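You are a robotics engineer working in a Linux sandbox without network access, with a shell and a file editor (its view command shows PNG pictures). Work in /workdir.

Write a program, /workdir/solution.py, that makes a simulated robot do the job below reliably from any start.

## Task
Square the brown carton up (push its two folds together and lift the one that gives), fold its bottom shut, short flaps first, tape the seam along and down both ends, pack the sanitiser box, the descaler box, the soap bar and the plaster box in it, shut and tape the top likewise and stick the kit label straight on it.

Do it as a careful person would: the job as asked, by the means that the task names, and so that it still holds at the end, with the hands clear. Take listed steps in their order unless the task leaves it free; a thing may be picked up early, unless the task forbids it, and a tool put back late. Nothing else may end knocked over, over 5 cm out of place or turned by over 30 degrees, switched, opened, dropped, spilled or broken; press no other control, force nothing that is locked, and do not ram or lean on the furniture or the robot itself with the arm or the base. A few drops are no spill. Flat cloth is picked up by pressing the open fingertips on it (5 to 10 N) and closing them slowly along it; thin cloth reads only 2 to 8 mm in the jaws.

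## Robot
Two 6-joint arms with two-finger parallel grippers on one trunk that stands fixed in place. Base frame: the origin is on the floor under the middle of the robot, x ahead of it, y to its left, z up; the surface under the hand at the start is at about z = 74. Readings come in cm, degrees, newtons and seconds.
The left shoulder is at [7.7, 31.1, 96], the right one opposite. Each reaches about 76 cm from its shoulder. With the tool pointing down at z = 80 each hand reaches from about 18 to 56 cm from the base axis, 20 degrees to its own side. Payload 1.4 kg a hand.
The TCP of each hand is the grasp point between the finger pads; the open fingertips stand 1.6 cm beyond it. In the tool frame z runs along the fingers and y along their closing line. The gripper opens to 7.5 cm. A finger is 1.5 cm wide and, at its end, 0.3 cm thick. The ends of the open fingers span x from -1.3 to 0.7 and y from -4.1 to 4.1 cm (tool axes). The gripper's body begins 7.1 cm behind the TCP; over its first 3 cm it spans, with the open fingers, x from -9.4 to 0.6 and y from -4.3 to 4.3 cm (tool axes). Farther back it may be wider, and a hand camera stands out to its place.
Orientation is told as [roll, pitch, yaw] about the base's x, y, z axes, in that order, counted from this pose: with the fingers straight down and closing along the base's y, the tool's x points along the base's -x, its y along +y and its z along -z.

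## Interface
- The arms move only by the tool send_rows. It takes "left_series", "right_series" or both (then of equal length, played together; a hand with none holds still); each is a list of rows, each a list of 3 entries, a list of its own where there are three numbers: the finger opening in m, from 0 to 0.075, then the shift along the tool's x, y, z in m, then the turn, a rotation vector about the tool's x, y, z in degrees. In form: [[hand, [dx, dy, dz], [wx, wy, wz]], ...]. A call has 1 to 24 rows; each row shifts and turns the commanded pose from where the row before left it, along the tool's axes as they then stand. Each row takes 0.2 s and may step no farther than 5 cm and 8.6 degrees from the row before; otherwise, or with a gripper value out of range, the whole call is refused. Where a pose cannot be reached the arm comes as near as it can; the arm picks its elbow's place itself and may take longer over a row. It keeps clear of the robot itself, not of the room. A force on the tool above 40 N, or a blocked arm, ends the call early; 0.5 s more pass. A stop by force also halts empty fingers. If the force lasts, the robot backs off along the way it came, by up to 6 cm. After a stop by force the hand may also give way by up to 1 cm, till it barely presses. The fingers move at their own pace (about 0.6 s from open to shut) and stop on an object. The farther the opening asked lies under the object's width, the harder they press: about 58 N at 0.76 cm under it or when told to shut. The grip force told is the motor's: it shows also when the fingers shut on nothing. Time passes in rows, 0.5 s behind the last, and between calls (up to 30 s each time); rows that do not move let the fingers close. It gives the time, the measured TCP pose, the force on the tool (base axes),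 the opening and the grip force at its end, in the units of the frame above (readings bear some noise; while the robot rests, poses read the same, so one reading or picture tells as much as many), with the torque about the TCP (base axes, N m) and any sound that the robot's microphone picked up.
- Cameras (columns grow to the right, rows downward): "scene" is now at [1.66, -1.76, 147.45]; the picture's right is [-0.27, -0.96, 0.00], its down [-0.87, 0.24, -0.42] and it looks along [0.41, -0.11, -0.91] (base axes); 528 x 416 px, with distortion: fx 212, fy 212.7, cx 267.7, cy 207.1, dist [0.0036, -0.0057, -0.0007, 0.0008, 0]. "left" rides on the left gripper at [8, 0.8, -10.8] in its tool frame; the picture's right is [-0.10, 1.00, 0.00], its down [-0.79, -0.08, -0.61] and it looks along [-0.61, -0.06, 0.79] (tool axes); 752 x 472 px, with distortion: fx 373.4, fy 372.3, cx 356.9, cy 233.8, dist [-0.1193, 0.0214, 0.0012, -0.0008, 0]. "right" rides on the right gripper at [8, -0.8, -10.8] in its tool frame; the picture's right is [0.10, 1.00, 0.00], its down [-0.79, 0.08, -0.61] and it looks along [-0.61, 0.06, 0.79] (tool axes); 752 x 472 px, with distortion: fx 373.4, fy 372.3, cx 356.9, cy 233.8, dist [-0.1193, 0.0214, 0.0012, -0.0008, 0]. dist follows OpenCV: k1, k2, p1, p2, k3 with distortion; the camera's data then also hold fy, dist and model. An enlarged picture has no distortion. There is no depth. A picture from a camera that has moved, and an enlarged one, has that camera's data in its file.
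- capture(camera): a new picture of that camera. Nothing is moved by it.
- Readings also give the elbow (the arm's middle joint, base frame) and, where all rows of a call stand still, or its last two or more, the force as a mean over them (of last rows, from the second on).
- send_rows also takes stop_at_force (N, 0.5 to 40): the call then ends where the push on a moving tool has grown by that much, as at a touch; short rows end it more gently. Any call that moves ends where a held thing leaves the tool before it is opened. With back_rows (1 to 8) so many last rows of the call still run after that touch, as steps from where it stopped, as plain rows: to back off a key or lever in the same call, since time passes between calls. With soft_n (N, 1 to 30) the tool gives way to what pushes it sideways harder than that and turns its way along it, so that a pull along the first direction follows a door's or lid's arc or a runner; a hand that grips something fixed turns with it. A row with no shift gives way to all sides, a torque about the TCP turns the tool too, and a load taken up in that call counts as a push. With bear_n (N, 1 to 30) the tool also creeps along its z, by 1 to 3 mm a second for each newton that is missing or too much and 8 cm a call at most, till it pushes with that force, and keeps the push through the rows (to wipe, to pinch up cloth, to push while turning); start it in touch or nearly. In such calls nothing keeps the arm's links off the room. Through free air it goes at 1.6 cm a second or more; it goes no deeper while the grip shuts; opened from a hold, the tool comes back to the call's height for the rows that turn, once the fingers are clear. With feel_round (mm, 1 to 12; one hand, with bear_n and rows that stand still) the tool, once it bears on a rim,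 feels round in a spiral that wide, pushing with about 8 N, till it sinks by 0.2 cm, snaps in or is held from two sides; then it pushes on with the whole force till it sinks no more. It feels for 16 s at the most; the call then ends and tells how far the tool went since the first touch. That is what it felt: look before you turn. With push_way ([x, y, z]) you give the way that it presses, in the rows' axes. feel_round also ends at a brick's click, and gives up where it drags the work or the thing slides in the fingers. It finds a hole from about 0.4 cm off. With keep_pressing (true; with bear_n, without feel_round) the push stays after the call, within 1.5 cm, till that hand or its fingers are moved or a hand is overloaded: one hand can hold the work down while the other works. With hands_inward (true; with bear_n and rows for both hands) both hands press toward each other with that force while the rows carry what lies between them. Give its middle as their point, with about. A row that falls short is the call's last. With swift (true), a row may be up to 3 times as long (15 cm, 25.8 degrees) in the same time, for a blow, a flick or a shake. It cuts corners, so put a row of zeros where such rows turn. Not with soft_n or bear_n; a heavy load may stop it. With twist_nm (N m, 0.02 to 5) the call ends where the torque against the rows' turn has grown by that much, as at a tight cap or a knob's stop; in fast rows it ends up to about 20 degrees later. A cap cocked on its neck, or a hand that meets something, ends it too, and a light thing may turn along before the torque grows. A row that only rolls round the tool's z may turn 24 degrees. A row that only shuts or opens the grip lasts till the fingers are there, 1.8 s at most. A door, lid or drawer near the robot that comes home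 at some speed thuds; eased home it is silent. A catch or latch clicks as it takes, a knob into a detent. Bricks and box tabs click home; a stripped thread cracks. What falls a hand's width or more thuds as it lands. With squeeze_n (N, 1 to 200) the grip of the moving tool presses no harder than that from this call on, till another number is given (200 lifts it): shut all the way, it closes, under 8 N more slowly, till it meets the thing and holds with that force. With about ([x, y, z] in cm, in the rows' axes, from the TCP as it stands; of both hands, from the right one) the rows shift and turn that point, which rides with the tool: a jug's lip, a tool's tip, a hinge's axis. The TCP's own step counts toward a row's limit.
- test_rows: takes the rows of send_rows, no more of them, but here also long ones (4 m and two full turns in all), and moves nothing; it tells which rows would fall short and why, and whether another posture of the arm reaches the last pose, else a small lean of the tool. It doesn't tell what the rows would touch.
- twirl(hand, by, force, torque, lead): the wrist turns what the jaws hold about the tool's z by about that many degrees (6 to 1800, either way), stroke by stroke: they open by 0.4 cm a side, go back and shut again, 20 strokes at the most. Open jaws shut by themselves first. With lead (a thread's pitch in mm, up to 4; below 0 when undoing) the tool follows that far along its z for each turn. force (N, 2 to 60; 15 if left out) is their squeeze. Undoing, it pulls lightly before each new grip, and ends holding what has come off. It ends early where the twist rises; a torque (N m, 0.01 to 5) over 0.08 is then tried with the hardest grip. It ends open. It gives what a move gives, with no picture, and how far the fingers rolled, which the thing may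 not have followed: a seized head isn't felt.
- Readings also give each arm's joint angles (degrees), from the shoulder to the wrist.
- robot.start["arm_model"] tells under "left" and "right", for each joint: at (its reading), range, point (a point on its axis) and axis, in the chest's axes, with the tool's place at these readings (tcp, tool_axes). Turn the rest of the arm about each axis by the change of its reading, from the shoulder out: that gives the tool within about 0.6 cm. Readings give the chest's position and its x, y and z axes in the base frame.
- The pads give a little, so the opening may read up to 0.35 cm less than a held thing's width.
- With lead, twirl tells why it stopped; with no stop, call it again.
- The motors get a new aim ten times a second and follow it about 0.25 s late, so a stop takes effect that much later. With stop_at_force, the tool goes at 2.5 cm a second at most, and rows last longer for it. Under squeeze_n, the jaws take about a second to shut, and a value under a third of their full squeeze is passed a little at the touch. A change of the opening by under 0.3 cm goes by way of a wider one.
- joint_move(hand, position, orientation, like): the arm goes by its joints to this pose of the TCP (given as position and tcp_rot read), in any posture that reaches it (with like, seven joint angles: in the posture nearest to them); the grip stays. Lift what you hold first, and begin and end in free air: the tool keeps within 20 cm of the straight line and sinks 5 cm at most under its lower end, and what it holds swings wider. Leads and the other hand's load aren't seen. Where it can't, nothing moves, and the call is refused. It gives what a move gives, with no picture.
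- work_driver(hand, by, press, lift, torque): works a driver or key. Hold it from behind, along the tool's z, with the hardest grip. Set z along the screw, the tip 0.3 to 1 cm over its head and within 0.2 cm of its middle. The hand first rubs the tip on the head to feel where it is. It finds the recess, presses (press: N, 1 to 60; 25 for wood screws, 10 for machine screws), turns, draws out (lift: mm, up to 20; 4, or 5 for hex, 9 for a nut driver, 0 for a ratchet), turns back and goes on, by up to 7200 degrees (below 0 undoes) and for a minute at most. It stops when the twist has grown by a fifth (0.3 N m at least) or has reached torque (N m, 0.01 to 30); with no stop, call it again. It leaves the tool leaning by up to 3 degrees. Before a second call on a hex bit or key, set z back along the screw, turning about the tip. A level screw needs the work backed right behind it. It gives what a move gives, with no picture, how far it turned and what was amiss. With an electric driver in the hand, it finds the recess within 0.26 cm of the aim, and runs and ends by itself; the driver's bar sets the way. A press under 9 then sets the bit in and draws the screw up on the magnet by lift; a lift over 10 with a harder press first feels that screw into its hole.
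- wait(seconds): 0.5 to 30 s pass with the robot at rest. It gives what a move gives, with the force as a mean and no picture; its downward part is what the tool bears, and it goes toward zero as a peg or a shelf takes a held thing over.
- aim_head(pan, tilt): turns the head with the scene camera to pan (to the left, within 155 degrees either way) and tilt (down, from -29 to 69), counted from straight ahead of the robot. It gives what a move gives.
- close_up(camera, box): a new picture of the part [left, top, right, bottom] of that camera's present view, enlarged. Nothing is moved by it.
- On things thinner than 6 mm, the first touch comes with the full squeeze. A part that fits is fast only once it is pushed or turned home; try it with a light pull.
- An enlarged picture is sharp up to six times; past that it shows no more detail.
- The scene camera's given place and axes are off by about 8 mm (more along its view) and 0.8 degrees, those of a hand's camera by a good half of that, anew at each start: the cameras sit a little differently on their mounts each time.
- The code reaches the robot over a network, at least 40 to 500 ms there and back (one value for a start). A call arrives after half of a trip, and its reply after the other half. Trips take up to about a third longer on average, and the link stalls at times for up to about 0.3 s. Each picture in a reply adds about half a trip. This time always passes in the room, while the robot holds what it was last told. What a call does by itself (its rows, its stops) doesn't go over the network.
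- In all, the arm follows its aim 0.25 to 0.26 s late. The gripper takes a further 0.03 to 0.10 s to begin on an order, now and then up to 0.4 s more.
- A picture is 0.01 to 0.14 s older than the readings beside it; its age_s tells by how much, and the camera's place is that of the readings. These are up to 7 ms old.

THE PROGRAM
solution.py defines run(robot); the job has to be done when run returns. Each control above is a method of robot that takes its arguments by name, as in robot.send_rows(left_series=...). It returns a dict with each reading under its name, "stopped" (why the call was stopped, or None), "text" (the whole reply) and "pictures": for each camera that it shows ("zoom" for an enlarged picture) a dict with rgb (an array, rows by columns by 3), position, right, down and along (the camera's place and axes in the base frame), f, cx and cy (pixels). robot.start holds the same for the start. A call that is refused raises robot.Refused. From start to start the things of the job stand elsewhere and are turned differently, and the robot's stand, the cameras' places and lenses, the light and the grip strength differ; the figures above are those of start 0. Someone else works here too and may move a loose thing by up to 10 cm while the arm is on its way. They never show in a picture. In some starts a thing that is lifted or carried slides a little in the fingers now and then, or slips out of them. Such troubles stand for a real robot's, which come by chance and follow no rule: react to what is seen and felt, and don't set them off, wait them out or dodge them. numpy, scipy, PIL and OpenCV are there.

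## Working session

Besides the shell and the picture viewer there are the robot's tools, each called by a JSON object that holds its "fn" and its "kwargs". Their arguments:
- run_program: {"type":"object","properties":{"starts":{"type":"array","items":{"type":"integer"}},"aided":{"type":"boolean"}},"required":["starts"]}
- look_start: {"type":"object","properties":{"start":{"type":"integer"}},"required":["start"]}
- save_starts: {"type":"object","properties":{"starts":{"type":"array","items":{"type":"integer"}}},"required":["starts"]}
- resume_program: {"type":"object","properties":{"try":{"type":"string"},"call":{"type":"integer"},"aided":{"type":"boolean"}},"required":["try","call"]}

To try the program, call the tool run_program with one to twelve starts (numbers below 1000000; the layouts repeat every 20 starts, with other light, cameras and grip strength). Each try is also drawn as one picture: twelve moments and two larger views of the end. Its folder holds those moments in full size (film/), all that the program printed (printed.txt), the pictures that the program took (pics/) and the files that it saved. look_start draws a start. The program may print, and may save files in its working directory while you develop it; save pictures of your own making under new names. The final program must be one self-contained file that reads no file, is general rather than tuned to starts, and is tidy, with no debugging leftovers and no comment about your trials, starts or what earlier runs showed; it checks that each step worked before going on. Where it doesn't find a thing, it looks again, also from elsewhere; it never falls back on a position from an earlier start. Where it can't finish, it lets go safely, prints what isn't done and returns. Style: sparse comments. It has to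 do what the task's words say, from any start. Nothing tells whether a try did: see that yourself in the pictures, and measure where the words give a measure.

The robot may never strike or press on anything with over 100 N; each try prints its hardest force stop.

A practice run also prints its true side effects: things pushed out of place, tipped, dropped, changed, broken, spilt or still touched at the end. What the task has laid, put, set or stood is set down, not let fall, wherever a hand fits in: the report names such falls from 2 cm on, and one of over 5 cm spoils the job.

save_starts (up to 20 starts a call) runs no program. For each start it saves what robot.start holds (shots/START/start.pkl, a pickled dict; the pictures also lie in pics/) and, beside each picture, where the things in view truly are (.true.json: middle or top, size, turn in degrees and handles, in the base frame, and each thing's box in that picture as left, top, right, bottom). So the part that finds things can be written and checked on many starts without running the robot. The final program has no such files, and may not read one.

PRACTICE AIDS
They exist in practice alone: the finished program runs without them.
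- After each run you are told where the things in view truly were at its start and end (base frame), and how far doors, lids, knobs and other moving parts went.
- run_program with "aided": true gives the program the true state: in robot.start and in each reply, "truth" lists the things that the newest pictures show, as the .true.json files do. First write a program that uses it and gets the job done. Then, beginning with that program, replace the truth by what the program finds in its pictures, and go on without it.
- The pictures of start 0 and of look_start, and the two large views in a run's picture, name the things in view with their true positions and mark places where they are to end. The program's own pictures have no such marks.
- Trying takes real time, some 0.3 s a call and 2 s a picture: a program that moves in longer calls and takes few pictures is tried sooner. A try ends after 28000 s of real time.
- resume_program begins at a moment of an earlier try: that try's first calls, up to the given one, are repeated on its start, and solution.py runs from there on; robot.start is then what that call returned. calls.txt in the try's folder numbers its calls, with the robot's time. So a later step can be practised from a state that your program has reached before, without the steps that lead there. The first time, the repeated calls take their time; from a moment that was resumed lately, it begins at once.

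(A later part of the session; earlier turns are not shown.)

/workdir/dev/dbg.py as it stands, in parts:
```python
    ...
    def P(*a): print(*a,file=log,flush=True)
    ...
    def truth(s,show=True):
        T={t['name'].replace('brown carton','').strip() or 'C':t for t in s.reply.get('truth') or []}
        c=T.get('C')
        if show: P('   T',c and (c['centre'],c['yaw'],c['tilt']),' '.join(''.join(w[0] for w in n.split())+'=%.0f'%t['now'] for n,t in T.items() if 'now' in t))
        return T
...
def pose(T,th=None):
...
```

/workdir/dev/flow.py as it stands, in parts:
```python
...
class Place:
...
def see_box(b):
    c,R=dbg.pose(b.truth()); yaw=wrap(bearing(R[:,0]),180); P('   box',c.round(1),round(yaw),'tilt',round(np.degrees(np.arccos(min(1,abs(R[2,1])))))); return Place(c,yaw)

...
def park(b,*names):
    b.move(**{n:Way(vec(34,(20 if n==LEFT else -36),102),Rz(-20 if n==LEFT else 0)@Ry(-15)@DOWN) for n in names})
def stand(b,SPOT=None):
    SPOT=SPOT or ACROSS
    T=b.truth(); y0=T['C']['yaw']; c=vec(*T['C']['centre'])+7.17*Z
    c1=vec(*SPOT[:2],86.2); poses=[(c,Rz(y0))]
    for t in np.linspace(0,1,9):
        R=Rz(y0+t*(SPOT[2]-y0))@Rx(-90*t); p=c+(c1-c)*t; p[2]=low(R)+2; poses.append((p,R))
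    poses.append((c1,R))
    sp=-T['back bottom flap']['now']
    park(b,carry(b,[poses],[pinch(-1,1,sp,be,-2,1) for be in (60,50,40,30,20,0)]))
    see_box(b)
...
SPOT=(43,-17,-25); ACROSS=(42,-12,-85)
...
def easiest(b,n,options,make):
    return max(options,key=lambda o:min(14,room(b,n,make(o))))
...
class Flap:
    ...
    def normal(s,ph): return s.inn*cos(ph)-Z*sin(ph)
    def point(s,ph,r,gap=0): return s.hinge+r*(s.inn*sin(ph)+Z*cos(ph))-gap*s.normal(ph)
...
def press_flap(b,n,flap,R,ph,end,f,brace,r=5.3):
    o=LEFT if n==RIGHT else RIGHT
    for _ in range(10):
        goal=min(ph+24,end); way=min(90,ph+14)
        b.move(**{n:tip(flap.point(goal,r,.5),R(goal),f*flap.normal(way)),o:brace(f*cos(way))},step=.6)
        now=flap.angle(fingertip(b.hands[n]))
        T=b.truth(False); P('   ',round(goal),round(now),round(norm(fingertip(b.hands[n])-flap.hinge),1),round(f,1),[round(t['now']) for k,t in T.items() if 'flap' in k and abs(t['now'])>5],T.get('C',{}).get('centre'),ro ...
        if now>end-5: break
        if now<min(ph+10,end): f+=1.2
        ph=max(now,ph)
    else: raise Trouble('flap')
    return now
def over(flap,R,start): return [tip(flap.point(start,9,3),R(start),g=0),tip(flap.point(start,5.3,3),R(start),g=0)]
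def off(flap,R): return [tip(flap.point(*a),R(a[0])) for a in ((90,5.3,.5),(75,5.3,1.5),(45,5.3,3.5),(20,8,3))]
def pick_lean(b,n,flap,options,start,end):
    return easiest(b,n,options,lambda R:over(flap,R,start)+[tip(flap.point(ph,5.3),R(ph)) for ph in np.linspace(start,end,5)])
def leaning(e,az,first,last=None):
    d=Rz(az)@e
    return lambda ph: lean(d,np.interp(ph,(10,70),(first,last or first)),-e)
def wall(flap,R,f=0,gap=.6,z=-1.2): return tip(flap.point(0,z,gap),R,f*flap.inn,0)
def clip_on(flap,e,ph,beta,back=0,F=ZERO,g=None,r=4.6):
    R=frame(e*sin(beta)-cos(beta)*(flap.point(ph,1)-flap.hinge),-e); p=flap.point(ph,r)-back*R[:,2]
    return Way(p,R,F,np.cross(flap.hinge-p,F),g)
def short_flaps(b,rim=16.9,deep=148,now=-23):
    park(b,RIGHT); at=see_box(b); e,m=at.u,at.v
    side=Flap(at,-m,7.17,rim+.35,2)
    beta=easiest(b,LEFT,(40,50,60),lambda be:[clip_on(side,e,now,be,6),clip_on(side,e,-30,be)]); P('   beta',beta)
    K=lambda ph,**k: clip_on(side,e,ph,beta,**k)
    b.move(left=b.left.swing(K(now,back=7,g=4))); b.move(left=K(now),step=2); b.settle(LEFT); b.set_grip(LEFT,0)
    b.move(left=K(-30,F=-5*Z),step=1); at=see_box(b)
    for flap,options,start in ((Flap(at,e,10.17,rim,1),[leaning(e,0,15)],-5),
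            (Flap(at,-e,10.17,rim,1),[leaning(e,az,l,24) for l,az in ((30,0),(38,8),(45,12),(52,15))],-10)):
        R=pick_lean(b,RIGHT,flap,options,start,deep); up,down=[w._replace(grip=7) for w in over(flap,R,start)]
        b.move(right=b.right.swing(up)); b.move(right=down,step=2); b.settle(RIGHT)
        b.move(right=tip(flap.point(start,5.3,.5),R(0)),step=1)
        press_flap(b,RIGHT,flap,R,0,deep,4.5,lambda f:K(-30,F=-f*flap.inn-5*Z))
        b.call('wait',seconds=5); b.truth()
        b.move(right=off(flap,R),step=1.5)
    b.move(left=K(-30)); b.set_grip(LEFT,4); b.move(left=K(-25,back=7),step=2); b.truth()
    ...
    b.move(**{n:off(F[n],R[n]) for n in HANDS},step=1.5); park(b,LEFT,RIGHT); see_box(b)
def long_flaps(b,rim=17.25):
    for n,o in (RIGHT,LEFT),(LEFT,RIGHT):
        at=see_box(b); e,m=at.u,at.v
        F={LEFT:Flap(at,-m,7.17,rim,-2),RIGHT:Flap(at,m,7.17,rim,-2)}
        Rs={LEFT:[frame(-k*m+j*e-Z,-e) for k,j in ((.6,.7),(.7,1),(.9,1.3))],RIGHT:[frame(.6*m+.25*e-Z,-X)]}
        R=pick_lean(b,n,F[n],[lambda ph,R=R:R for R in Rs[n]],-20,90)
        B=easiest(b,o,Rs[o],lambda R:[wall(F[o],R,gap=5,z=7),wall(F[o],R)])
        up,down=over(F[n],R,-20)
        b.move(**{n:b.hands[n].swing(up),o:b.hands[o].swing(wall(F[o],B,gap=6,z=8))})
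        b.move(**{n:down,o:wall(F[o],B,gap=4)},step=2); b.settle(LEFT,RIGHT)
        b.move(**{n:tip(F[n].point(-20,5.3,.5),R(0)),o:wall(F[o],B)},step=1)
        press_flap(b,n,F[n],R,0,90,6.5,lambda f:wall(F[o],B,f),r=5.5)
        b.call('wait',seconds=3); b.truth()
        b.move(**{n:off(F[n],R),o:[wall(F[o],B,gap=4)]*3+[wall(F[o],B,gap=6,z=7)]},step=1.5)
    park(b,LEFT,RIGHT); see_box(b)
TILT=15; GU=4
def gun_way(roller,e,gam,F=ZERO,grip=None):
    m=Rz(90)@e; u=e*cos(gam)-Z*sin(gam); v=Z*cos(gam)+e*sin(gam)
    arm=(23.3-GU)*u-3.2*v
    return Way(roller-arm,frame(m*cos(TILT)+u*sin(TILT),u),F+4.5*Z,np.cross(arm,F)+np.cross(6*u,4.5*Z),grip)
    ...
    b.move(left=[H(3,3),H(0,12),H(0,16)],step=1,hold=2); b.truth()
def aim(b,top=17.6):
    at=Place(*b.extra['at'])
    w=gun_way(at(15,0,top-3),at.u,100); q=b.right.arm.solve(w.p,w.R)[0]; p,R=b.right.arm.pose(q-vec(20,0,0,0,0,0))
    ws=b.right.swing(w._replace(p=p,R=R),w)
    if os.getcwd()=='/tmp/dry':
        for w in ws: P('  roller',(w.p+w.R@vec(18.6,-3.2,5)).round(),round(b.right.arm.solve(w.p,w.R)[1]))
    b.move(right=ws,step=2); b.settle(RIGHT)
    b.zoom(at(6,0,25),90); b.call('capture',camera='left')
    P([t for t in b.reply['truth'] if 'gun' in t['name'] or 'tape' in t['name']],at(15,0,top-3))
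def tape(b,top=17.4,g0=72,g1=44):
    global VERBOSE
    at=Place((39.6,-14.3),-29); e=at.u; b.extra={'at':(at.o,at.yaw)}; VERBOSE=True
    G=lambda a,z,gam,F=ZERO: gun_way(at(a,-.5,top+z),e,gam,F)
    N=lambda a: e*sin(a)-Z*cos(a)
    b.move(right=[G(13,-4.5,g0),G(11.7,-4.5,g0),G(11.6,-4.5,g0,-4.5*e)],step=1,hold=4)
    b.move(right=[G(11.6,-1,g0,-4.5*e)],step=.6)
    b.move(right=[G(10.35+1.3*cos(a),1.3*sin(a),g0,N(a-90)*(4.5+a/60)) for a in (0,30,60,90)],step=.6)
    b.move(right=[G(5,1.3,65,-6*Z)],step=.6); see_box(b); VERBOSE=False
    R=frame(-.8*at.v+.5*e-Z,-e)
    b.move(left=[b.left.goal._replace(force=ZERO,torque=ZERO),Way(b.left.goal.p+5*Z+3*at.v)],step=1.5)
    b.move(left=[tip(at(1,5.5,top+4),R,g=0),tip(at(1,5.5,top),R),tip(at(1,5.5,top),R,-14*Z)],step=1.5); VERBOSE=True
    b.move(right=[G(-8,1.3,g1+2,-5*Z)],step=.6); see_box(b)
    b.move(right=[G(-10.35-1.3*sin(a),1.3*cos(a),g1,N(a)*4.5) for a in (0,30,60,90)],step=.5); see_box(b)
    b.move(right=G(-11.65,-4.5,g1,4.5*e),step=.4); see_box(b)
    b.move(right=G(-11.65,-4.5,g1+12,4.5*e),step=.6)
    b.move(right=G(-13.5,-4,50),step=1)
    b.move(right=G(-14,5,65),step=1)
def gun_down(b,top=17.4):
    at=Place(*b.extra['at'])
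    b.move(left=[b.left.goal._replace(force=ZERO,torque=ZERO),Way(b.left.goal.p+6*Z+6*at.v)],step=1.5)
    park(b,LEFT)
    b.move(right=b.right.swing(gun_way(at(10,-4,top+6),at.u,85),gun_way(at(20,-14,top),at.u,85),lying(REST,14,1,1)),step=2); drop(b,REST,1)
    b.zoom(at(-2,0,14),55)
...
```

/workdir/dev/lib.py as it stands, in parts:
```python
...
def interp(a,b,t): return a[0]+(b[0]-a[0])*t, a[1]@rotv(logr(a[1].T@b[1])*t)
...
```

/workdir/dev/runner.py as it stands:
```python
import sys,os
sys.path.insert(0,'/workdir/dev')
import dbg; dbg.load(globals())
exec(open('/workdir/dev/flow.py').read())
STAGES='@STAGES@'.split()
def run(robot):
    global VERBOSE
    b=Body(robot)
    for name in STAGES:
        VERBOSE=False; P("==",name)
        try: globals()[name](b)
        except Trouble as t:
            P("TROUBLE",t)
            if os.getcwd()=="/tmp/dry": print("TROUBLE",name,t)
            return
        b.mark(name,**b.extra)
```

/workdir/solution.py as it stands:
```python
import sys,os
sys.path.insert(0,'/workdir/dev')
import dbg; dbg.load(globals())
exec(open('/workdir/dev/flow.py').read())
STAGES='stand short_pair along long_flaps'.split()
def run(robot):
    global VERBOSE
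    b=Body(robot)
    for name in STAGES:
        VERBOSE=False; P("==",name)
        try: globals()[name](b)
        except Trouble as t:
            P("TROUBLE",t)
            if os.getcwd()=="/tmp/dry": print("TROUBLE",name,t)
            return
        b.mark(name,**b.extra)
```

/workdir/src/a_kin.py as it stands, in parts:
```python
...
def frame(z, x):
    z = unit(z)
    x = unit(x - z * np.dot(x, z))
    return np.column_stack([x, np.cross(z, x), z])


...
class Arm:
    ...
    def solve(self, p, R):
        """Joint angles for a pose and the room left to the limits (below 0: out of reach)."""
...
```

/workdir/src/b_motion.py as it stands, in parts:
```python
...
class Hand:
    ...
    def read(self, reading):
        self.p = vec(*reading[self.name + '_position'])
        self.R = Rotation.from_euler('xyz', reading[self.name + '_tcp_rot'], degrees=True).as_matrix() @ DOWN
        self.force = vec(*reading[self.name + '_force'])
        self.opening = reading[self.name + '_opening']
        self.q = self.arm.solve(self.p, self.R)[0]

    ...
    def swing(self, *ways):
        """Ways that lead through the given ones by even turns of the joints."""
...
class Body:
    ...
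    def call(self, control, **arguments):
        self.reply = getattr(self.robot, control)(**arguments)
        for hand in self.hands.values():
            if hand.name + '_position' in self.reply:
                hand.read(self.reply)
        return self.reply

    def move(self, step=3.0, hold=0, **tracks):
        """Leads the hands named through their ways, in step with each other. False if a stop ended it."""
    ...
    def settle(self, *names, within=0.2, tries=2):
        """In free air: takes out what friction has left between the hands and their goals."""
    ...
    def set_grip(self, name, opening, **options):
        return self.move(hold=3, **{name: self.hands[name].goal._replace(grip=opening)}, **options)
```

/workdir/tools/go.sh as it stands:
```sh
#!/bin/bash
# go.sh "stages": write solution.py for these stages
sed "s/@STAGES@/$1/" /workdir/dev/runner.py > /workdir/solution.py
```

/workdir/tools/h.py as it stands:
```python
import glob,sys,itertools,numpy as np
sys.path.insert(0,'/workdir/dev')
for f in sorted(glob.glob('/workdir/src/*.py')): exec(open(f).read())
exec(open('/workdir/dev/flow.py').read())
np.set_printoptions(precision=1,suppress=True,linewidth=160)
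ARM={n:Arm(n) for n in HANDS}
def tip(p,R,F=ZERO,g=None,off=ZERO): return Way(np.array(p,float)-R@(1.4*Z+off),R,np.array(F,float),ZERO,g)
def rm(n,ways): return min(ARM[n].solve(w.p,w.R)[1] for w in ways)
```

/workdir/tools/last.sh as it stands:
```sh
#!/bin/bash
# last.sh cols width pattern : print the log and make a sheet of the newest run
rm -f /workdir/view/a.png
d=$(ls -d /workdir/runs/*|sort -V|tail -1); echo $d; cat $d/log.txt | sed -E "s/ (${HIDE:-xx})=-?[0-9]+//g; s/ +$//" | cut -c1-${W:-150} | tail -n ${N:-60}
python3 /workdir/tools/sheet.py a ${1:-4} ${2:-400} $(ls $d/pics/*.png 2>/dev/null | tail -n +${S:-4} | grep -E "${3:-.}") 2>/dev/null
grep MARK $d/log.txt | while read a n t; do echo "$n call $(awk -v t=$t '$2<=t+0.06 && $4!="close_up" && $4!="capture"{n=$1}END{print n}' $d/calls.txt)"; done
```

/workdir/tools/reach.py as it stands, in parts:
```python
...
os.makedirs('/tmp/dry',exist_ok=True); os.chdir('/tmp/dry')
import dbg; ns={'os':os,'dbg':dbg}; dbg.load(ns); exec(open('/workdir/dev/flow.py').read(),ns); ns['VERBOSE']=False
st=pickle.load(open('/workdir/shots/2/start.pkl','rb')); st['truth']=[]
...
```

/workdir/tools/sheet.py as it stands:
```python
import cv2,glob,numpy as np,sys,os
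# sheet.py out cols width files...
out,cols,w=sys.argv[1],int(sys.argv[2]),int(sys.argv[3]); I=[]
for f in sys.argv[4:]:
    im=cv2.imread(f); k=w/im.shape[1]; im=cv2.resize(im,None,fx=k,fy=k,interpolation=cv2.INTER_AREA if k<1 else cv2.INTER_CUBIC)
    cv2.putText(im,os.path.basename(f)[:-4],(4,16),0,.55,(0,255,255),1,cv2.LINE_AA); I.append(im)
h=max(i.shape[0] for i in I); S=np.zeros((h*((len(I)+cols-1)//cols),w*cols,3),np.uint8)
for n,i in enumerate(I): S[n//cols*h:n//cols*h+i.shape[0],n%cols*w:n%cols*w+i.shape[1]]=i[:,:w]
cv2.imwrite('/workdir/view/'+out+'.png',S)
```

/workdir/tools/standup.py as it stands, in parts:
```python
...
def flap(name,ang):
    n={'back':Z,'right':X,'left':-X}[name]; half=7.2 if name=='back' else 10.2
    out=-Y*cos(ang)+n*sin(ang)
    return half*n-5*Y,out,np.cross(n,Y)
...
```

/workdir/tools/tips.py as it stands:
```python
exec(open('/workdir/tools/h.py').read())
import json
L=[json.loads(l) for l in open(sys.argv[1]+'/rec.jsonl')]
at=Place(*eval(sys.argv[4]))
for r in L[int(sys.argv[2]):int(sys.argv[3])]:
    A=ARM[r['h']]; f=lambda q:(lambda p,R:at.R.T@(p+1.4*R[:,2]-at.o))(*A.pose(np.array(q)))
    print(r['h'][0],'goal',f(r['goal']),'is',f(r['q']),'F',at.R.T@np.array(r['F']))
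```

```bash
cd /workdir; python3 - <<'E'
s=open('dev/flow.py').read()
s=s.replace("SPOT=SPOT or ACROSS","SPOT=SPOT or globals()['SPOT']")
i=s.index("def short_flaps"); j=s.index("def long_flaps")
s=s[:i]+'''def clip(b,n,flap,way,ph,to,betas):
    beta=easiest(b,n,betas,lambda be:[clip_on(flap,way,ph,be,7),clip_on(flap,way,to,be)]); P('   beta',beta)
    K=lambda ph,**k: clip_on(flap,way,ph,beta,**k)
    up=K(ph,back=7,g=4); M=lambda w,**k: b.move(**{n:w},**k)
    M(b.hands[n].swing(up._replace(p=up.p+2*Z),up)); M(K(ph),step=2); b.settle(n); b.set_grip(n,0)
    M(K(to,F=-5*Z),step=1)
    def release():
        M(K(to)); b.set_grip(n,4); M(K(to,back=7),step=2); park(b,n)
    return (lambda F: K(to,F=F-5*Z)),release
def fold(b,n,flap,options,start,deep,f,hold,grip=0,now=0):
    R=pick_lean(b,n,flap,options,start,deep); up,down=[w._replace(grip=grip) for w in over(flap,R,start)]
    M=lambda w,**k: b.move(**{n:w},**k)
    M(b.hands[n].swing(up._replace(p=vec(*up.p[:2],max(up.p[2],flap.hinge[2]+10.5))),up)); M(down,step=2); b.settle(n)
    M(tip(flap.point(start,5.3,.5),R(start)),step=1)
    press_flap(b,n,flap,R,max(0,start),deep,f,lambda f:hold(-f*flap.inn))
    b.call('wait',seconds=5); b.truth()
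    M(off(flap,R),step=1.5)
def first_flap(b,rim=16.9):
    park(b,LEFT,RIGHT); at=see_box(b); e,m=at.u,at.v
    hold,release=clip(b,RIGHT,Flap(at,-e,10.17,rim,-1),m,0,0,(20,30,40,50)); at=see_box(b)
    fold(b,LEFT,Flap(at,e,10.17,rim,0),[leaning(e,az,l) for l,az in ((20,-15),(30,-25),(40,-30),(50,-30))],-5,125,4.5,hold,4)
    park(b,LEFT); release()
def short_flaps(b,rim=16.9,deep=148,now=-23,near=60):
    at=see_box(b); e,m=at.u,at.v
    hold,release=clip(b,LEFT,Flap(at,-m,7.17,rim+.35,2),e,now,-30,(40,50,60)); at=see_box(b)
    fold(b,RIGHT,Flap(at,e,10.17,rim,0),[leaning(e,15,15)],near,deep,4.5,hold)
    fold(b,RIGHT,Flap(at,-e,10.17,rim,1),[leaning(e,az,l,24) for l,az in ((30,0),(38,8),(45,12),(52,15))],-10,deep,4.5,hold)
    park(b,RIGHT); release()
'''+s[j:]
open('dev/flow.py','w').write(s)
E
tools/go.sh "first_flap short_flaps long_flaps"; python3 tools/dry.py runs/065_start2/stand.pkl | tail -5; SPOTS="(43,-17),(46,-17),(40,-25),(46,-25)" AZ="-25" python3 tools/reach.py "first_flap short_flaps"
```

```text
dry ok
(43, -17) -25 L18q4 R17q4     |L18q4 R16q4     
(46, -17) -25 L18q4 R17q4     |L18q4 R16q4     
(40, -25) -25 L18q4 R13q4     |L18q4 R17far    
(46, -25) -25 L17far R8q4     |L18far R14far   
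```

{"fn": "resume_program", "kwargs": {"try": "070_start2", "call": 35, "aided": true}}

```text
start 2: the program ran to its end; ended at 118 s after 22 calls; force stops 0; side effects: kit carton back is still touched; kit carton left bottom is still touched; kit carton back bottom is still touched; kit carton right bottom is still touched; picture: runs/075_start2/film.png
truly, at the start (base frame, cm): brown carton middle [46.9, -7.4, 74.2], turned -81.0 degrees; sanitiser box middle [36.3, 16.4, 76.6], turned 75.0 degrees; brown carton inside top [42.5, -8.2, 81.3], turned -81.0 degrees; descaler box middle [38.9, 28.1, 76.3], turned 80.0 degrees; soap bar middle [44.5, 14.5, 76.1], turned 75.0 degrees; plaster box middle [47.1, 26.3, 76.2], turned 80.0 degrees; kit label middle [57.5, 16.2, 81.5], turned -77.0 degrees; brown carton left bottom flap middle [38.2, -5.8, 74.8], turned to 0.0 degrees (shut 90.0, open 0.0); brown carton front bottom flap middle [38.4, -8.9, 74.2], turned to 0.0 degrees (shut 90.0, open 0.0); brown carton left wall middle [46.4, -4.5, 74.8], turned to 2.0 degrees (shut 90.0, open 0.0); brown carton back bottom flap middle [40.7, -22.7, 75.1], turned to 0.0 degrees (shut 90.0, open 0.0); brown carton back wall middle [49.2, -21.2, 75.1], turned to 178.0 degrees (shut 90.0, open 0.0); brown carton left top flap middle [54.5, -3.1, 74.8], turned to 0.0 degrees (shut 90.0, open 0.0); stores board middle [41.7, 21.3, 74.4], turned 77.0 degrees; brown carton front top flap middle [55.4, -6.0, 74.2], turned to 0.0 degrees (shut 90.0, open 0.0); brown carton back top flap middle [57.7, -19.8, 75.1], turned to 0.0 degrees (shut 90.0, open 0.0)
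truly, at the end (base frame, cm): brown carton middle [40.4, -28.8, 86.2], turned 1.0 degrees; sanitiser box middle [36.3, 16.4, 76.6], turned 75.0 degrees; descaler box middle [38.9, 28.1, 76.3], turned 80.0 degrees; soap bar middle [44.5, 14.5, 76.1], turned 75.0 degrees; kit label middle [57.5, 16.2, 81.5], turned -77.0 degrees; brown carton right bottom flap middle [53.5, -22.1, 94.4], turned to 2.9 degrees (shut 90.0, open 0.0); brown carton left bottom flap middle [33.8, -22.6, 94.3], turned to 9.4 degrees (shut 90.0, open 0.0); brown carton right wall middle [53.6, -22.2, 86.1], turned to 62.6 degrees (shut 90.0, open 0.0); brown carton left wall middle [33.3, -22.4, 86.1], turned to 62.6 degrees (shut 90.0, open 0.0); brown carton back bottom flap middle [46.5, -13.2, 93.6], turned to -47.7 degrees (shut 90.0, open 0.0); brown carton back wall middle [46.5, -15.8, 86.1], turned to 117.4 degrees (shut 90.0, open 0.0); brown carton front bottom flap middle [40.4, -28.9, 94.8], turned to -2.0 degrees (shut 90.0, open 0.0); brown carton left top flap middle [33.3, -22.4, 77.9], turned to 0.1 degrees (shut 90.0, open 0.0); brown carton right top flap middle [53.6, -22.2, 77.9], turned to 0.6 degrees (shut 90.0, open 0.0); brown carton back top flap middle [46.5, -15.5, 77.5], turned to -5.8 degrees (shut 90.0, open 0.0); brown carton front top flap middle [40.4, -28.7, 77.5], turned to 1.1 degrees (shut 90.0, open 0.0)
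truly, parts that move: brown carton left bottom flap turns from 90 (shut) to 0 (open) degrees: 0 at the start, 0 to 10.8 on the way, 9.4 at the end; brown carton front bottom flap turns from 90 (shut) to 0 (open) degrees: 0 at the start, -2.6 to 0.4 on the way, -2 at the end; brown carton left wall turns from 90 (shut) to 0 (open) degrees: 2 at the start, 2 to 87.2 on the way, 62.6 at the end; brown carton back bottom flap turns from 90 (shut) to 0 (open) degrees: 0 at the start, -47.7 to 0 on the way, -47.7 at the end; brown carton back wall turns from 90 (shut) to 0 (open) degrees: 178 at the start, 92.8 to 178 on the way, 117.4 at the end; brown carton left top flap turns from 90 (shut) to 0 (open) degrees: 0 at the start, 0 to 0.1 on the way, 0.1 at the end; brown carton front top flap turns from 90 (shut) to 0 (open) degrees: 0 at the start, 0 to 1.3 on the way, 1.1 at the end; brown carton back top flap turns from 90 (shut) to 0 (open) degrees: 0 at the start, -5.8 to 0 on the way, -5.8 at the end
```

```bash
cd /workdir; HIDE="bw|.tf|rw" tools/last.sh 4 400
```

```text
/workdir/runs/075_start2
resumed /workdir/runs/065_start2/states.pkl
== first_flap
   T ([39.8, -23.6, 86.1], -24.0, 90) fbf=0 lbf=0 rbf=-1 lw=86 bbf=-23
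   box [ 43.1 -17.2  86.1] -25 tilt 0
   beta 40
   T ([40.1, -24.0, 86.1], -22.0, 90) rbf=0 fbf=0 bbf=-23 lbf=0 lw=87
   box [ 43.2 -17.5  86.1] -24 tilt 0
    24 25 4.9 4.5 [9, -23] [39.6, -26.5, 86.3] 72
    49 38 4.8 4.5 [11, -34] [39.5, -27.5, 86.2] 65
    62 50 4.2 4.5 [11, -40] [39.6, -27.9, 86.1] 63
    74 59 3.8 4.5 [11, -43] [39.7, -27.9, 86.1] 62
    83 72 4.0 5.7 [11, -44] [40.2, -28.2, 86.1] 62
    96 79 4.0 5.7 [11, -46] [40.3, -28.3, 86.2] 63
    103 81 4.3 6.9 [10, -47] [40.4, -28.6, 86.2] 63
    105 82 4.3 8.1 [10, -47, -5] [40.4, -28.7, 86.2] 63
    106 83 4.3 9.3 [10, -48, -5] [40.4, -28.7, 86.2] 63
    107 83 4.3 10.5 [9, -48, -6] [40.4, -28.8, 86.2] 63
TROUBLE flap
```

```bash
cd /workdir; python3 tools/tips.py runs/075_start2 6 22 "(43.2,-17.5),-24"; ls runs/075_start2/film | tr '\n' ' '; tail -14 runs/075_start2/calls.txt | cut -d' ' -f2 | tr '\n' ' '; cat > tools/film.py <<'E'
import sys,glob
from PIL import Image
d=sorted(glob.glob('/workdir/runs/*'))[-1] if len(sys.argv)<4 else sys.argv[3]
fs=sorted(glob.glob(d+'/film/*.png')); ks=[int(k) for k in sys.argv[1].split(',')]
box=eval(sys.argv[2]) if len(sys.argv)>2 else (.38,.15,.78,.76)
w=1400//min(len(ks),4); ims=[]
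for k in ks:
    im=Image.open(fs[k]); W,H=im.size; c=im.crop((int(W*box[0]),int(H*box[1]),int(W*box[2]),int(H*box[3]))); ims.append(c.resize((w,w*c.size[1]//c.size[0]),Image.LANCZOS)); print(fs[k][-12:],end=' ')
h=ims[0].size[1]; out=Image.new('RGB',(w*min(len(ks),4),h*((len(ks)+3)//4)))
for i,im in enumerate(ims): out.paste(im,(w*(i%4),h*(i//4)))
out.save('/workdir/view/a.png')
E
python3 tools/film.py 4,6,7,11 "(.42,.2,.72,.72)"
```

```text
r goal [ 9.9 -0.1 20.4] is [10.  -0.  19.9] F [0. 0. 0.]
r goal [ 9.9 -0.1 20.4] is [10.1 -0.1 19.8] F [ 0.  0. -5.]
l goal [-13.9   0.3  25.6] is [-14.1   0.1  25.4] F [0. 0. 0.]
l goal [-13.6   0.3  21.9] is [-14.    0.6  21. ] F [0. 0. 0.]
l goal [-13.6   0.3  21.9] is [-13.5   0.3  21.4] F [0. 0. 0.]
l goal [-13.6   0.3  21.9] is [-13.5   0.3  21.4] F [0. 0. 0.]
l goal [-11.1   0.2  22.1] is [-11.    0.3  21.9] F [0. 0. 0.]
l goal [-8.5  0.2 21.9] is [-8.6  0.3 21.6] F [ 4.4 -0.1 -1.1]
r goal [ 9.9 -0.1 20.4] is [ 9.9  0.  19.7] F [-4.4  0.1 -5. ]
l goal [-6.5  0.1 20.8] is [-7.7 -1.  20.8] F [ 3.5 -0.1 -2.8]
r goal [ 9.9 -0.1 20.4] is [ 9.9  0.1 19.7] F [-3.5  0.1 -5. ]
l goal [-5.7  0.1 19.8] is [-7.6 -1.5 19.7] F [ 2.7 -0.1 -3.6]
r goal [ 9.9 -0.1 20.4] is [10.   0.  19.8] F [-2.7  0.1 -5. ]
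l goal [-5.2  0.1 18.8] is [-7.6 -1.7 19. ] F [ 2. -0. -4.]
r goal [ 9.9 -0.1 20.4] is [10.1  0.1 19.8] F [-2.  0. -5.]
l goal [-5.   0.1 18.1] is [-7.3 -2.1 18.4] F [ 1.7 -0.  -5.4]
00_86s.png 01_93s.png 02_93s.png 03_99s.png 04_99s.png 05_105s.png 06_105s.png 07_111s.png 08_111s.png 09_118s.png 10_118s.png 11_118s.png 103.6 104.5 105.5 106.7 108.5 109.9 111.1 112.1 113.1 114.3 115.3 116.1 116.8 117.7 m/04_99s.png /06_105s.png /07_111s.png /11_118s.png 
```

View /workdir/view/a.png

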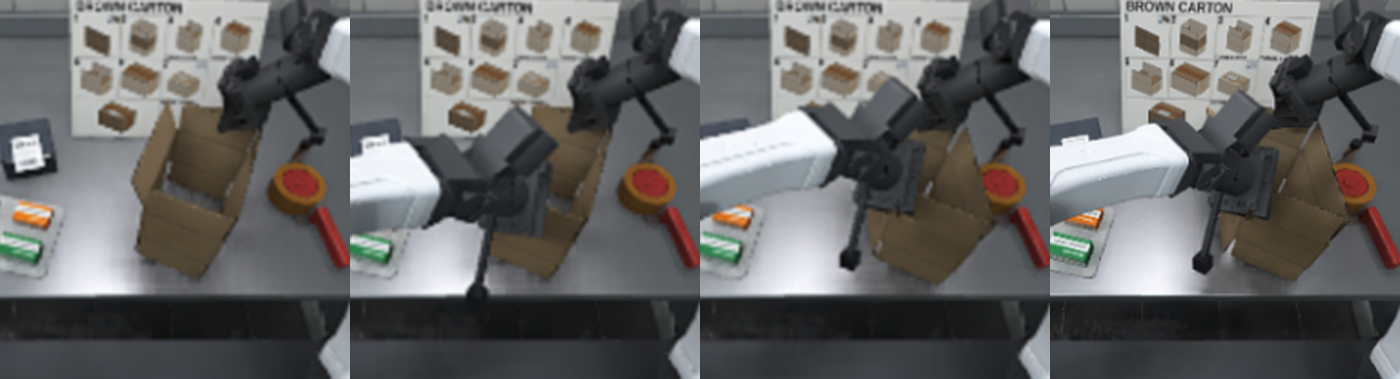

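```bash
cd /workdir; sed -i 's/\[leaning(e,az,l) for l,az in ((20,-15),(30,-25),(40,-30),(50,-30))\],-5,125,4.5,hold,4)/[leaning(e,az,l,k) for l,k,az in ((52,40,-15),(55,45,-25))],-5,125,4.5,hold)/' dev/flow.py; python3 tools/dry.py runs/065_start2/stand.pkl | tail -5; SPOTS="(43,-17),(46,-17),(40,-25),(46,-25)" AZ="-25" python3 tools/reach.py "first_flap"
```

```text
dry ok
(43, -17) -25 L18q4 R17q4     
(46, -17) -25 L18q4 R17q4     
(40, -25) -25 L18q4 R13q4     
(46, -25) -25 L9far R8q4      
```

{"fn": "resume_program", "kwargs": {"try": "075_start2", "call": 35, "aided": true}}

```text
start 2: the program ran to its end; ended at 242 s after 85 calls; force stops 0; side effects: none; picture: runs/076_start2/film.png
truly, at the start (base frame, cm): brown carton middle [46.9, -7.4, 74.2], turned -81.0 degrees; sanitiser box middle [36.3, 16.4, 76.6], turned 75.0 degrees; brown carton inside top [42.5, -8.2, 81.3], turned -81.0 degrees; descaler box middle [38.9, 28.1, 76.3], turned 80.0 degrees; soap bar middle [44.5, 14.5, 76.1], turned 75.0 degrees; plaster box middle [47.1, 26.3, 76.2], turned 80.0 degrees; kit label middle [57.5, 16.2, 81.5], turned -77.0 degrees; brown carton left bottom flap middle [38.2, -5.8, 74.8], turned to 0.0 degrees (shut 90.0, open 0.0); brown carton front bottom flap middle [38.4, -8.9, 74.2], turned to 0.0 degrees (shut 90.0, open 0.0); brown carton left wall middle [46.4, -4.5, 74.8], turned to 2.0 degrees (shut 90.0, open 0.0); brown carton back bottom flap middle [40.7, -22.7, 75.1], turned to 0.0 degrees (shut 90.0, open 0.0); brown carton back wall middle [49.2, -21.2, 75.1], turned to 178.0 degrees (shut 90.0, open 0.0); brown carton left top flap middle [54.5, -3.1, 74.8], turned to 0.0 degrees (shut 90.0, open 0.0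); stores board middle [41.7, 21.3, 74.4], turned 77.0 degrees; brown carton front top flap middle [55.4, -6.0, 74.2], turned to 0.0 degrees (shut 90.0, open 0.0); brown carton back top flap middle [57.7, -19.8, 75.1], turned to 0.0 degrees (shut 90.0, open 0.0)
truly, at the end (base frame, cm): brown carton middle [42.2, -25.4, 86.1], turned -11.0 degrees; sanitiser box middle [36.3, 16.4, 76.6], turned 75.0 degrees; brown carton inside top [43.5, -18.3, 90.6], turned -11.0 degrees; descaler box middle [38.9, 28.1, 76.3], turned 80.0 degrees; soap bar middle [44.5, 14.5, 76.1], turned 75.0 degrees; plaster box middle [47.1, 26.3, 76.2], turned 80.0 degrees; kit label middle [57.5, 16.2, 81.5], turned -77.0 degrees; brown carton front bottom flap middle [42.7, -22.6, 93.5], turned to 50.8 degrees (shut 90.0, open 0.0); brown carton left bottom flap middle [37.3, -17.3, 90.9], turned to 88.6 degrees (shut 90.0, open 0.0); brown carton left wall middle [33.8, -16.5, 86.1], turned to 87.3 degrees (shut 90.0, open 0.0); brown carton right bottom flap middle [50.3, -19.4, 90.9], turned to 88.6 degrees (shut 90.0, open 0.0); brown carton back bottom flap middle [44.9, -14.1, 93.5], turned to 50.7 degrees (shut 90.0, open 0.0); brown carton front top flap middle [42.2, -25.2, 77.5], turned to 1.9 degrees (shut 90.0, open 0.0); stores board middle [41.7, 21.3, 74.4], turned 77.0 degrees; brown carton right wall middle [53.8, -20.2, 86.1], turned to 87.3 degrees (shut 90.0, open 0.0); red tape gun middle [47.4, -44.4, 76.9], turned 8.0 degrees
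truly, parts that move: brown carton left bottom flap turns from 90 (shut) to 0 (open) degrees: 0 at the start, 0 to 143 on the way, 88.6 at the end; brown carton front bottom flap turns from 90 (shut) to 0 (open) degrees: 0 at the start, -3.9 to 90.3 on the way, 50.8 at the end; brown carton left wall turns from 90 (shut) to 0 (open) degrees: 2 at the start, 2 to 89.9 on the way, 87.3 at the end; brown carton back bottom flap turns from 90 (shut) to 0 (open) degrees: 0 at the start, -30.2 to 90.3 on the way, 50.7 at the end; brown carton back wall turns from 90 (shut) to 0 (open) degrees: 178 at the start, 90.1 to 178 on the way, 92.7 at the end; brown carton left top flap turns from 90 (shut) to 0 (open) degrees: 0 at the start, 0 to 0.1 on the way, 0.1 at the end; brown carton front top flap turns from 90 (shut) to 0 (open) degrees: 0 at the start, -1.8 to 3.9 on the way, 1.9 at the end; brown carton back top flap turns from 90 (shut) to 0 (open) degrees: 0 at the start, -0.8 to 4.9 on the way, -0.5 at the end
```

```bash
cd /workdir; HIDE="bw|.tf|rw" tools/last.sh 4 400
```

```text
/workdir/runs/076_start2
resumed /workdir/runs/065_start2/states.pkl
== first_flap
   T ([39.8, -23.6, 86.1], -24.0, 90) fbf=0 lbf=0 rbf=-1 lw=86 bbf=-23
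   box [ 43.1 -17.2  86.1] -25 tilt 0
   beta 40
   T ([40.0, -23.9, 86.1], -23.0, 90) rbf=0 fbf=0 bbf=-23 lbf=0 lw=88
   box [ 43.1 -17.4  86.1] -24 tilt 0
    24 24 5.1 4.5 [19, -23] [40.1, -24.1, 86.2] 86
    48 50 5.1 4.5 [46, -23] [40.1, -24.1, 86.2] 86
    74 68 4.7 4.5 [66, -23] [40.0, -24.1, 86.1] 86
    92 77 4.7 4.5 [74, -23] [40.0, -24.1, 86.1] 86
    101 82 4.7 5.7 [80, -23] [40.1, -24.2, 86.1] 87
    106 137 5.9 6.9 [141, -23] [40.2, -24.2, 86.1] 87
   T ([40.2, -24.2, 86.1], -21.0, 90) rbf=1 lbf=141 lw=87 fbf=-1 bbf=-23
MARK first_flap 131.2
== short_flaps
   T ([40.2, -24.1, 86.1], -21.0, 90) fbf=-1 lbf=83 rbf=1 lw=87 bbf=-23
   box [ 43.1 -17.5  86.1] -23 tilt 0
   beta 40
   T ([40.3, -24.2, 86.5], -21.0, 91) bbf=-28 rbf=1 lbf=83 fbf=-1 lw=87
   box [ 43.2 -17.7  86.3] -22 tilt 1
    84 92 5.2 4.5 [93, -29] [40.5, -24.5, 86.3] 88
    116 121 5.6 4.5 [122, -30] [40.1, -24.2, 86.1] 87
    145 136 6.4 4.5 [-30, 136] [39.8, -24.1, 86.1] 86
    148 138 6.5 4.5 [-30, 138] [39.7, -24.1, 86.1] 86
    148 138 6.6 5.7 [-30, 138] [39.7, -24.1, 86.1] 86
    148 140 6.6 6.9 [-30, 139] [39.7, -24.1, 86.1] 86
    148 141 6.6 8.1 [-30, 140] [39.7, -24.1, 86.1] 86
    148 142 6.7 9.3 [-30, 141] [39.7, -24.1, 86.1] 86
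    148 143 6.7 10.5 [-30, 141] [39.6, -24.1, 86.1] 86
    148 144 6.7 11.7 [-30, 142] [39.6, -24.1, 86.1] 86
   T ([39.5, -24.0, 86.1], -22.0, 90) bbf=-30 lbf=143 lw=85 fbf=-1 rbf=1
    24 34 4.8 4.5 [-30, 33, 86] [39.7, -24.2, 86.2] 87
    58 56 5.2 4.5 [-30, 54, 86] [39.5, -24.1, 86.1] 87
    80 88 5.8 4.5 [-30, 87, 86] [39.5, -24.1, 86.1] 87
    112 115 6.0 4.5 [-30, 114, 86] [39.5, -24.1, 86.1] 87
    139 138 6.8 4.5 [-30, 141, 86] [39.5, -24.1, 86.1] 87
    148 143 7.1 4.5 [-30, 147, 86] [39.6, -24.2, 86.1] 88
   T ([40.1, -24.4, 86.2], -22.0, 90) bbf=-30 rbf=146 fbf=-1 lbf=86 lw=89
MARK short_flaps 199.5
== long_flaps
   T ([40.4, -24.5, 86.1], -21.0, 90) fbf=-1 lbf=86 rbf=87 lw=90 bbf=-23
   box [ 43.  -17.8  86.1] -21 tilt 0
    24 20 5.1 6.5 [19, -8, 86, 87] [41.4, -25.1, 86.5] 88
    44 45 4.6 6.5 [44, -9, 87, 87] [41.5, -25.0, 86.2] 89
    69 75 4.4 6.5 [73, -9, 89, 88] [41.5, -25.0, 86.1] 89
    90 93 4.5 6.5 [90, -9, 90, 90] [41.6, -24.7, 86.1] 89
   T ([41.6, -24.7, 86.1], -14.0, 90) fbf=90 bbf=-9 lbf=90 rbf=90 lw=89
   T ([41.9, -23.7, 86.1], -15.0, 90) bbf=-16 fbf=51 lbf=88 rbf=87 lw=89
   box [ 43.8 -16.8  86.1] -15 tilt 0
    24 26 5.3 6.5 [24, 51, 88, 87] [42.0, -23.7, 86.1] 89
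    50 53 4.7 6.5 [52, 51, 88, 88] [42.0, -23.9, 86.1] 89
    77 89 4.4 6.5 [90, 51, 90, 90] [42.0, -23.9, 86.1] 89
   T ([42.0, -23.9, 86.1], -13.0, 90) bbf=90 fbf=51 lbf=90 rbf=90 lw=89
   T ([42.2, -25.4, 86.1], -11.0, 90) fbf=51 lbf=89 lw=87 rbf=89 bbf=51
   box [ 43.7 -18.4  86.1] -11 tilt 0
MARK long_flaps 242.3
first_flap call 58
short_flaps call 98
long_flaps call 120
```

```bash
cd /workdir; python3 - <<'E'
s=open('dev/flow.py').read()
s=s.replace("for n,o in (RIGHT,LEFT),(LEFT,RIGHT):","for n,o,start in (LEFT,RIGHT,-32),(RIGHT,LEFT,-15):")
s=s.replace("Rs[n]],-20,90)","Rs[n]],start,90)").replace("over(F[n],R,-20)","over(F[n],R,start)").replace("F[n].point(-20,5.3,.5)","F[n].point(start,5.3,.5)").replace("press_flap(b,n,F[n],R,0,90,6.5,lambda f:wall(F[o],B,f),r=5.5)","press_flap(b,n,F[n],R,start+15,90,6.5,lambda f:wall(F[o],B,f),r=5.8)")
s=s.replace("tip(flap.point(goal,r,.5),R(goal),f*flap.normal(way)),o:","tip(flap.point(goal,np.interp(goal,(90,130),(r,r-1)),.5),R(goal),f*flap.normal(way)),o:")
s=s.replace("deep=148,now=-23","deep=143,now=-23")
i=s.index("def tape(b"); j=s.index("def gun_down")
s=s[:i]+'''def tape(b,top=17.4,g0=70,g1=44,f=5.5):
    at=Place(*b.extra['at']); e=at.u; h=b.right
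    G=lambda a,z,gam,F=ZERO: gun_way(at(a,0,top+z),e,gam,F)
    w=G(0,0,g0); arm=w.R.T@(at(0,0,top)-w.p); holder=b.left.goal
    def go(ways,k=.7,**o):
        ways=ways if isinstance(ways,list) else [ways]
        push=lambda w: (w.force@e)*e
        b.move(right=ways,left=[holder._replace(force=holder.force-push(w),torque=holder.torque-np.cross(1.4*holder.R[:,2],push(w))) for w in ways],step=k,**o)
        c=at.R.T@(h.p+h.R@arm-at(0,0,top)); T=b.truth(False); g=h.goal
        P('   goal',(at.R.T@(g.p+g.R@arm-at(0,0,top))).round(1),'is',c.round(1),T.get('C',{}).get('centre'),' '.join(b.heard)); return c[0],c[2]
    z=-5; a,_=go([G(14,z,g0)],1.5,hold=2); b.settle(RIGHT)
    for _ in range(5):
        last=a; a,now=go(G(a-.3,z,g0,-f*e),hold=2)
        if last-a<.3: break
    far=a
    z+=1.5
    for _ in range(12):
        z+=.6; a,now=go(G(far,z,g0,-f*e),hold=1)
        if a<far-.5: break
    edge=now-1.3*np.sqrt(1-max(0,1-(far-a)/1.3)**2); P('   far',round(far,1),'edge',round(edge,1))
    a,z=go([G(far-1.3,edge+1.3,g0,-3*e-2*Z),G(far-3,edge+1.3,g0,-6*Z)])
    a,z=go(G(far-6.5,z,63,-6*Z))
    R=frame(-.8*at.v+.5*e-Z,-e)
    b.move(left=[b.left.goal._replace(force=ZERO,torque=ZERO),Way(b.left.goal.p+5*Z+3*at.v)],step=1.5)
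    b.move(left=[tip(at(1,5.5,top+4),R,g=0),tip(at(1,5.5,top),R),tip(at(1,5.5,top),R,-14*Z)],step=1.5); holder=b.left.goal
    a,z=go(G(far-13,z,52,-6*Z)); x=far-20; a,z=go(G(x,z,g1,-6*Z)); level=z
    for _ in range(12):
        x-=.6; a,z=go(G(x,level,g1,-5*Z),hold=1)
        if z<level-.5: break
    near=a-1.3+1.3*np.sqrt(1-max(0,1-(level-z)/1.3)**2); P('   near',round(near,1),'level',round(level,1))
    a,z=go([G(near,level-1.3,g1,2*e-3*Z),G(near,level-2.5,g1,f*e)])
    a,z=go(G(a,level-6,g1,f*e),.5,hold=2)
    go(G(a,level-6,g1+10,f*e))
    go(G(a-2,level-5,g1+6),1); go(G(a-3,5,65),1)
'''+s[j:]
open('dev/flow.py','w').write(s)
E
tools/go.sh "long_flaps take_gun hold aim tape gun_down";  python3 tools/dry.py runs/076_start2/short_flaps.pkl | tail -25; sed -i 's/^TILT=15; GU=4/TILT=25; GU=4/' dev/flow.py; python3 tools/dry.py runs/076_start2/short_flaps.pkl | tail -25; tail -25 /tmp/dry/log.txt | cut -c1-100
```

```text
TROUBLE aim the right hand cannot reach [ 63. -26. 107.]
dry ok
TROUBLE aim the right hand cannot reach [ 62. -27. 106.]
dry ok
MARK take_gun 199.5
== hold
   T ([40.4, -24.5, 86.1], -21.0, 90) fbf=-1 lbf=86 rbf=87 lw=90 ftf=0 rw=90 bbf=-23 bw=90
   box [ 43.  -17.8  86.1] -21 tilt 0
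   T ([40.4, -24.5, 86.1], -21.0, 90) fbf=-1 lbf=86 rbf=87 lw=90 ftf=0 rw=90 bbf=-23 bw=90
MARK hold 199.5
== aim
  roller [ 47. -32.  95.] 14
  roller [ 45. -31.  96.] 13
  roller [ 42. -31.  96.] 11
  roller [ 40. -31.  95.] 10
  roller [ 38. -31.  95.] 8
  roller [ 37. -33.  93.] 6
  roller [ 36. -34.  91.] 4
  roller [ 36. -36.  90.] 3
  roller [ 37. -38.  88.] 1
  roller [ 39. -40.  86.] 0
  roller [ 42. -42.  85.] -1
  roller [ 45. -43.  84.] -1
  roller [ 49. -44.  84.] -2
  roller [ 54. -45.  84.] -2
  roller [ 55. -39.  84.] -2
  roller [ 56. -34.  84.] -2
  roller [ 62. -29.  88.] -29
TROUBLE the right hand cannot reach [ 62. -27. 106.]
```

```bash
cd /workdir; python3 - <<'E'
s=open('dev/flow.py').read()
i=s.index("def aim(b"); j=s.index("def tape(b")
s=s[:i]+'''def aim(b,top=17.4):
    at=Place(*b.extra['at'])
    w=gun_way(at(14,0,top-3),at.u,70); q=b.right.arm.solve(w.p,w.R)[0]; p,R=b.right.arm.pose(q-vec(20,0,0,0,0,0))
    ws=b.right.swing(w._replace(p=p,R=R),w)
    if os.getcwd()=='/tmp/dry':
        for w in ws: P('  roller',(w.p+w.R@vec(17.5,-3.2,8)).round(),round(b.right.arm.solve(w.p,w.R)[1]))
    b.move(right=ws,step=2); b.settle(RIGHT)
'''+s[j:]
open('dev/flow.py','w').write(s)
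E
python3 tools/dry.py runs/076_start2/short_flaps.pkl | tail -25; grep -A60 "== aim" /tmp/dry/log.txt | cut -c1-60 | paste - - - | head -20; SPOTS="(43,-17.8),(46,-17),(40,-25),(46,-25)" AZ="-15,-21,-28,-35" python3 tools/reach.py "tape"
```

```text
TROUBLE gun_down the right hand cannot reach [ 55. -35. 110.]
dry ok
== aim	  roller [ 47. -31.  91.] 18	  roller [ 45. -30.  91.] 21
  roller [ 42. -29.  91.] 23	  roller [ 40. -29.  90.] 26	  roller [ 38. -30.  88.] 28
  roller [ 38. -31.  87.] 29	  roller [ 38. -33.  85.] 30	  roller [ 39. -35.  84.] 31
  roller [ 41. -38.  83.] 33	  roller [ 43. -40.  83.] 34	  roller [ 47. -42.  83.] 35
  roller [ 51. -43.  85.] 37	  roller [ 55. -44.  87.] 35	  roller [ 60. -45.  91.] 33
  roller [ 61. -38.  91.] 33	  roller [ 62. -32.  91.] 33	  roller [ 62. -25.  91.] 33
MARK aim 199.5	== tape	   goal [14.  0. -5.] is [17.2  1.  -3. ] [40.4, -24.5, 86.1
   goal [16.9  0.  -5. ] is [ 8.5  2.1 -5.5] [40.4, -24.5, 8	   goal [ 8.2  0.  -5. ] is [ 1.   1.9 -5.3] [40.4, -24.5, 8	   goal [ 0.7  0.  -5. ] is [-5.9  1.6 -5.6] [40.4, -24.5, 8
   goal [-6.2  0.  -5. ] is [-12.5   1.2  -5.9] [40.4, -24.5	   goal [-12.8   0.   -5. ] is [-18.4   1.   -5.9] [40.4, -2	   goal [-18.4   0.   -2.9] is [-22.7   2.8  -1.1] [40.4, -2
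   far -18.4 edge -2.4	   goal [-21.4   0.   -1.1] is [-21.1  -1.4  -2.5] [40.4, -2	   goal [-24.9  -0.   -2.5] is [-24.6  -0.1  -4.4] [40.4, -2
   goal [-31.4  -0.   -4.4] is [-32.3   0.6  -5.7] [40.4, -2	   goal [-38.4  -0.   -5.7] is [-40.3   0.7  -7.9] [40.4, -2	   goal [-39.   -0.   -7.9] is [-39.9   0.8 -10.2] [40.4, -2
   near -39.9 level -7.9	   goal [-39.9  -0.  -10.4] is [-30.5   0.6  -3.6] [40.4, -2	   goal [-30.5  -0.  -13.9] is [-21.1  -1.8  -8.4] [40.4, -2
   goal [-21.1  -0.  -13.9] is [-13.8  -2.8 -11.5] [40.4, -2	   goal [-23.1  -0.  -12.9] is [-22.5   1.8 -11.5] [40.4, -2	   goal [-24.1   0.    5. ] is [-23.7   2.6   6.8] [40.4, -2
MARK tape 199.5	== gun_down	TROUBLE the right hand cannot reach [ 55. -35. 110.]
(43, -17.8) -15 L6q4 R0q4       
(43, -17.8) -21 L6q4 R15q5      
(43, -17.8) -28 L0far R16q5     
(43, -17.8) -35 L-10far R17q5   
(46, -17) -15 L6q4 R15q5      
(46, -17) -21 L2far R16q5     
(46, -17) -28 L-8far R17q5    
(46, -17) -35 L-18far R19q4   
(40, -25) -15 L6q4 R-67q4     
(40, -25) -21 L2far R-55q4    
(40, -25) -28 L-7far R-32q4   
(40, -25) -35 L-16far R3q4    
(46, -25) -15 L-8far R-46q4   
(46, -25) -21 L-16far R-23q4  
(46, -25) -28 L-25far R15q5   
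(46, -25) -35 L-34far R16q5   
```

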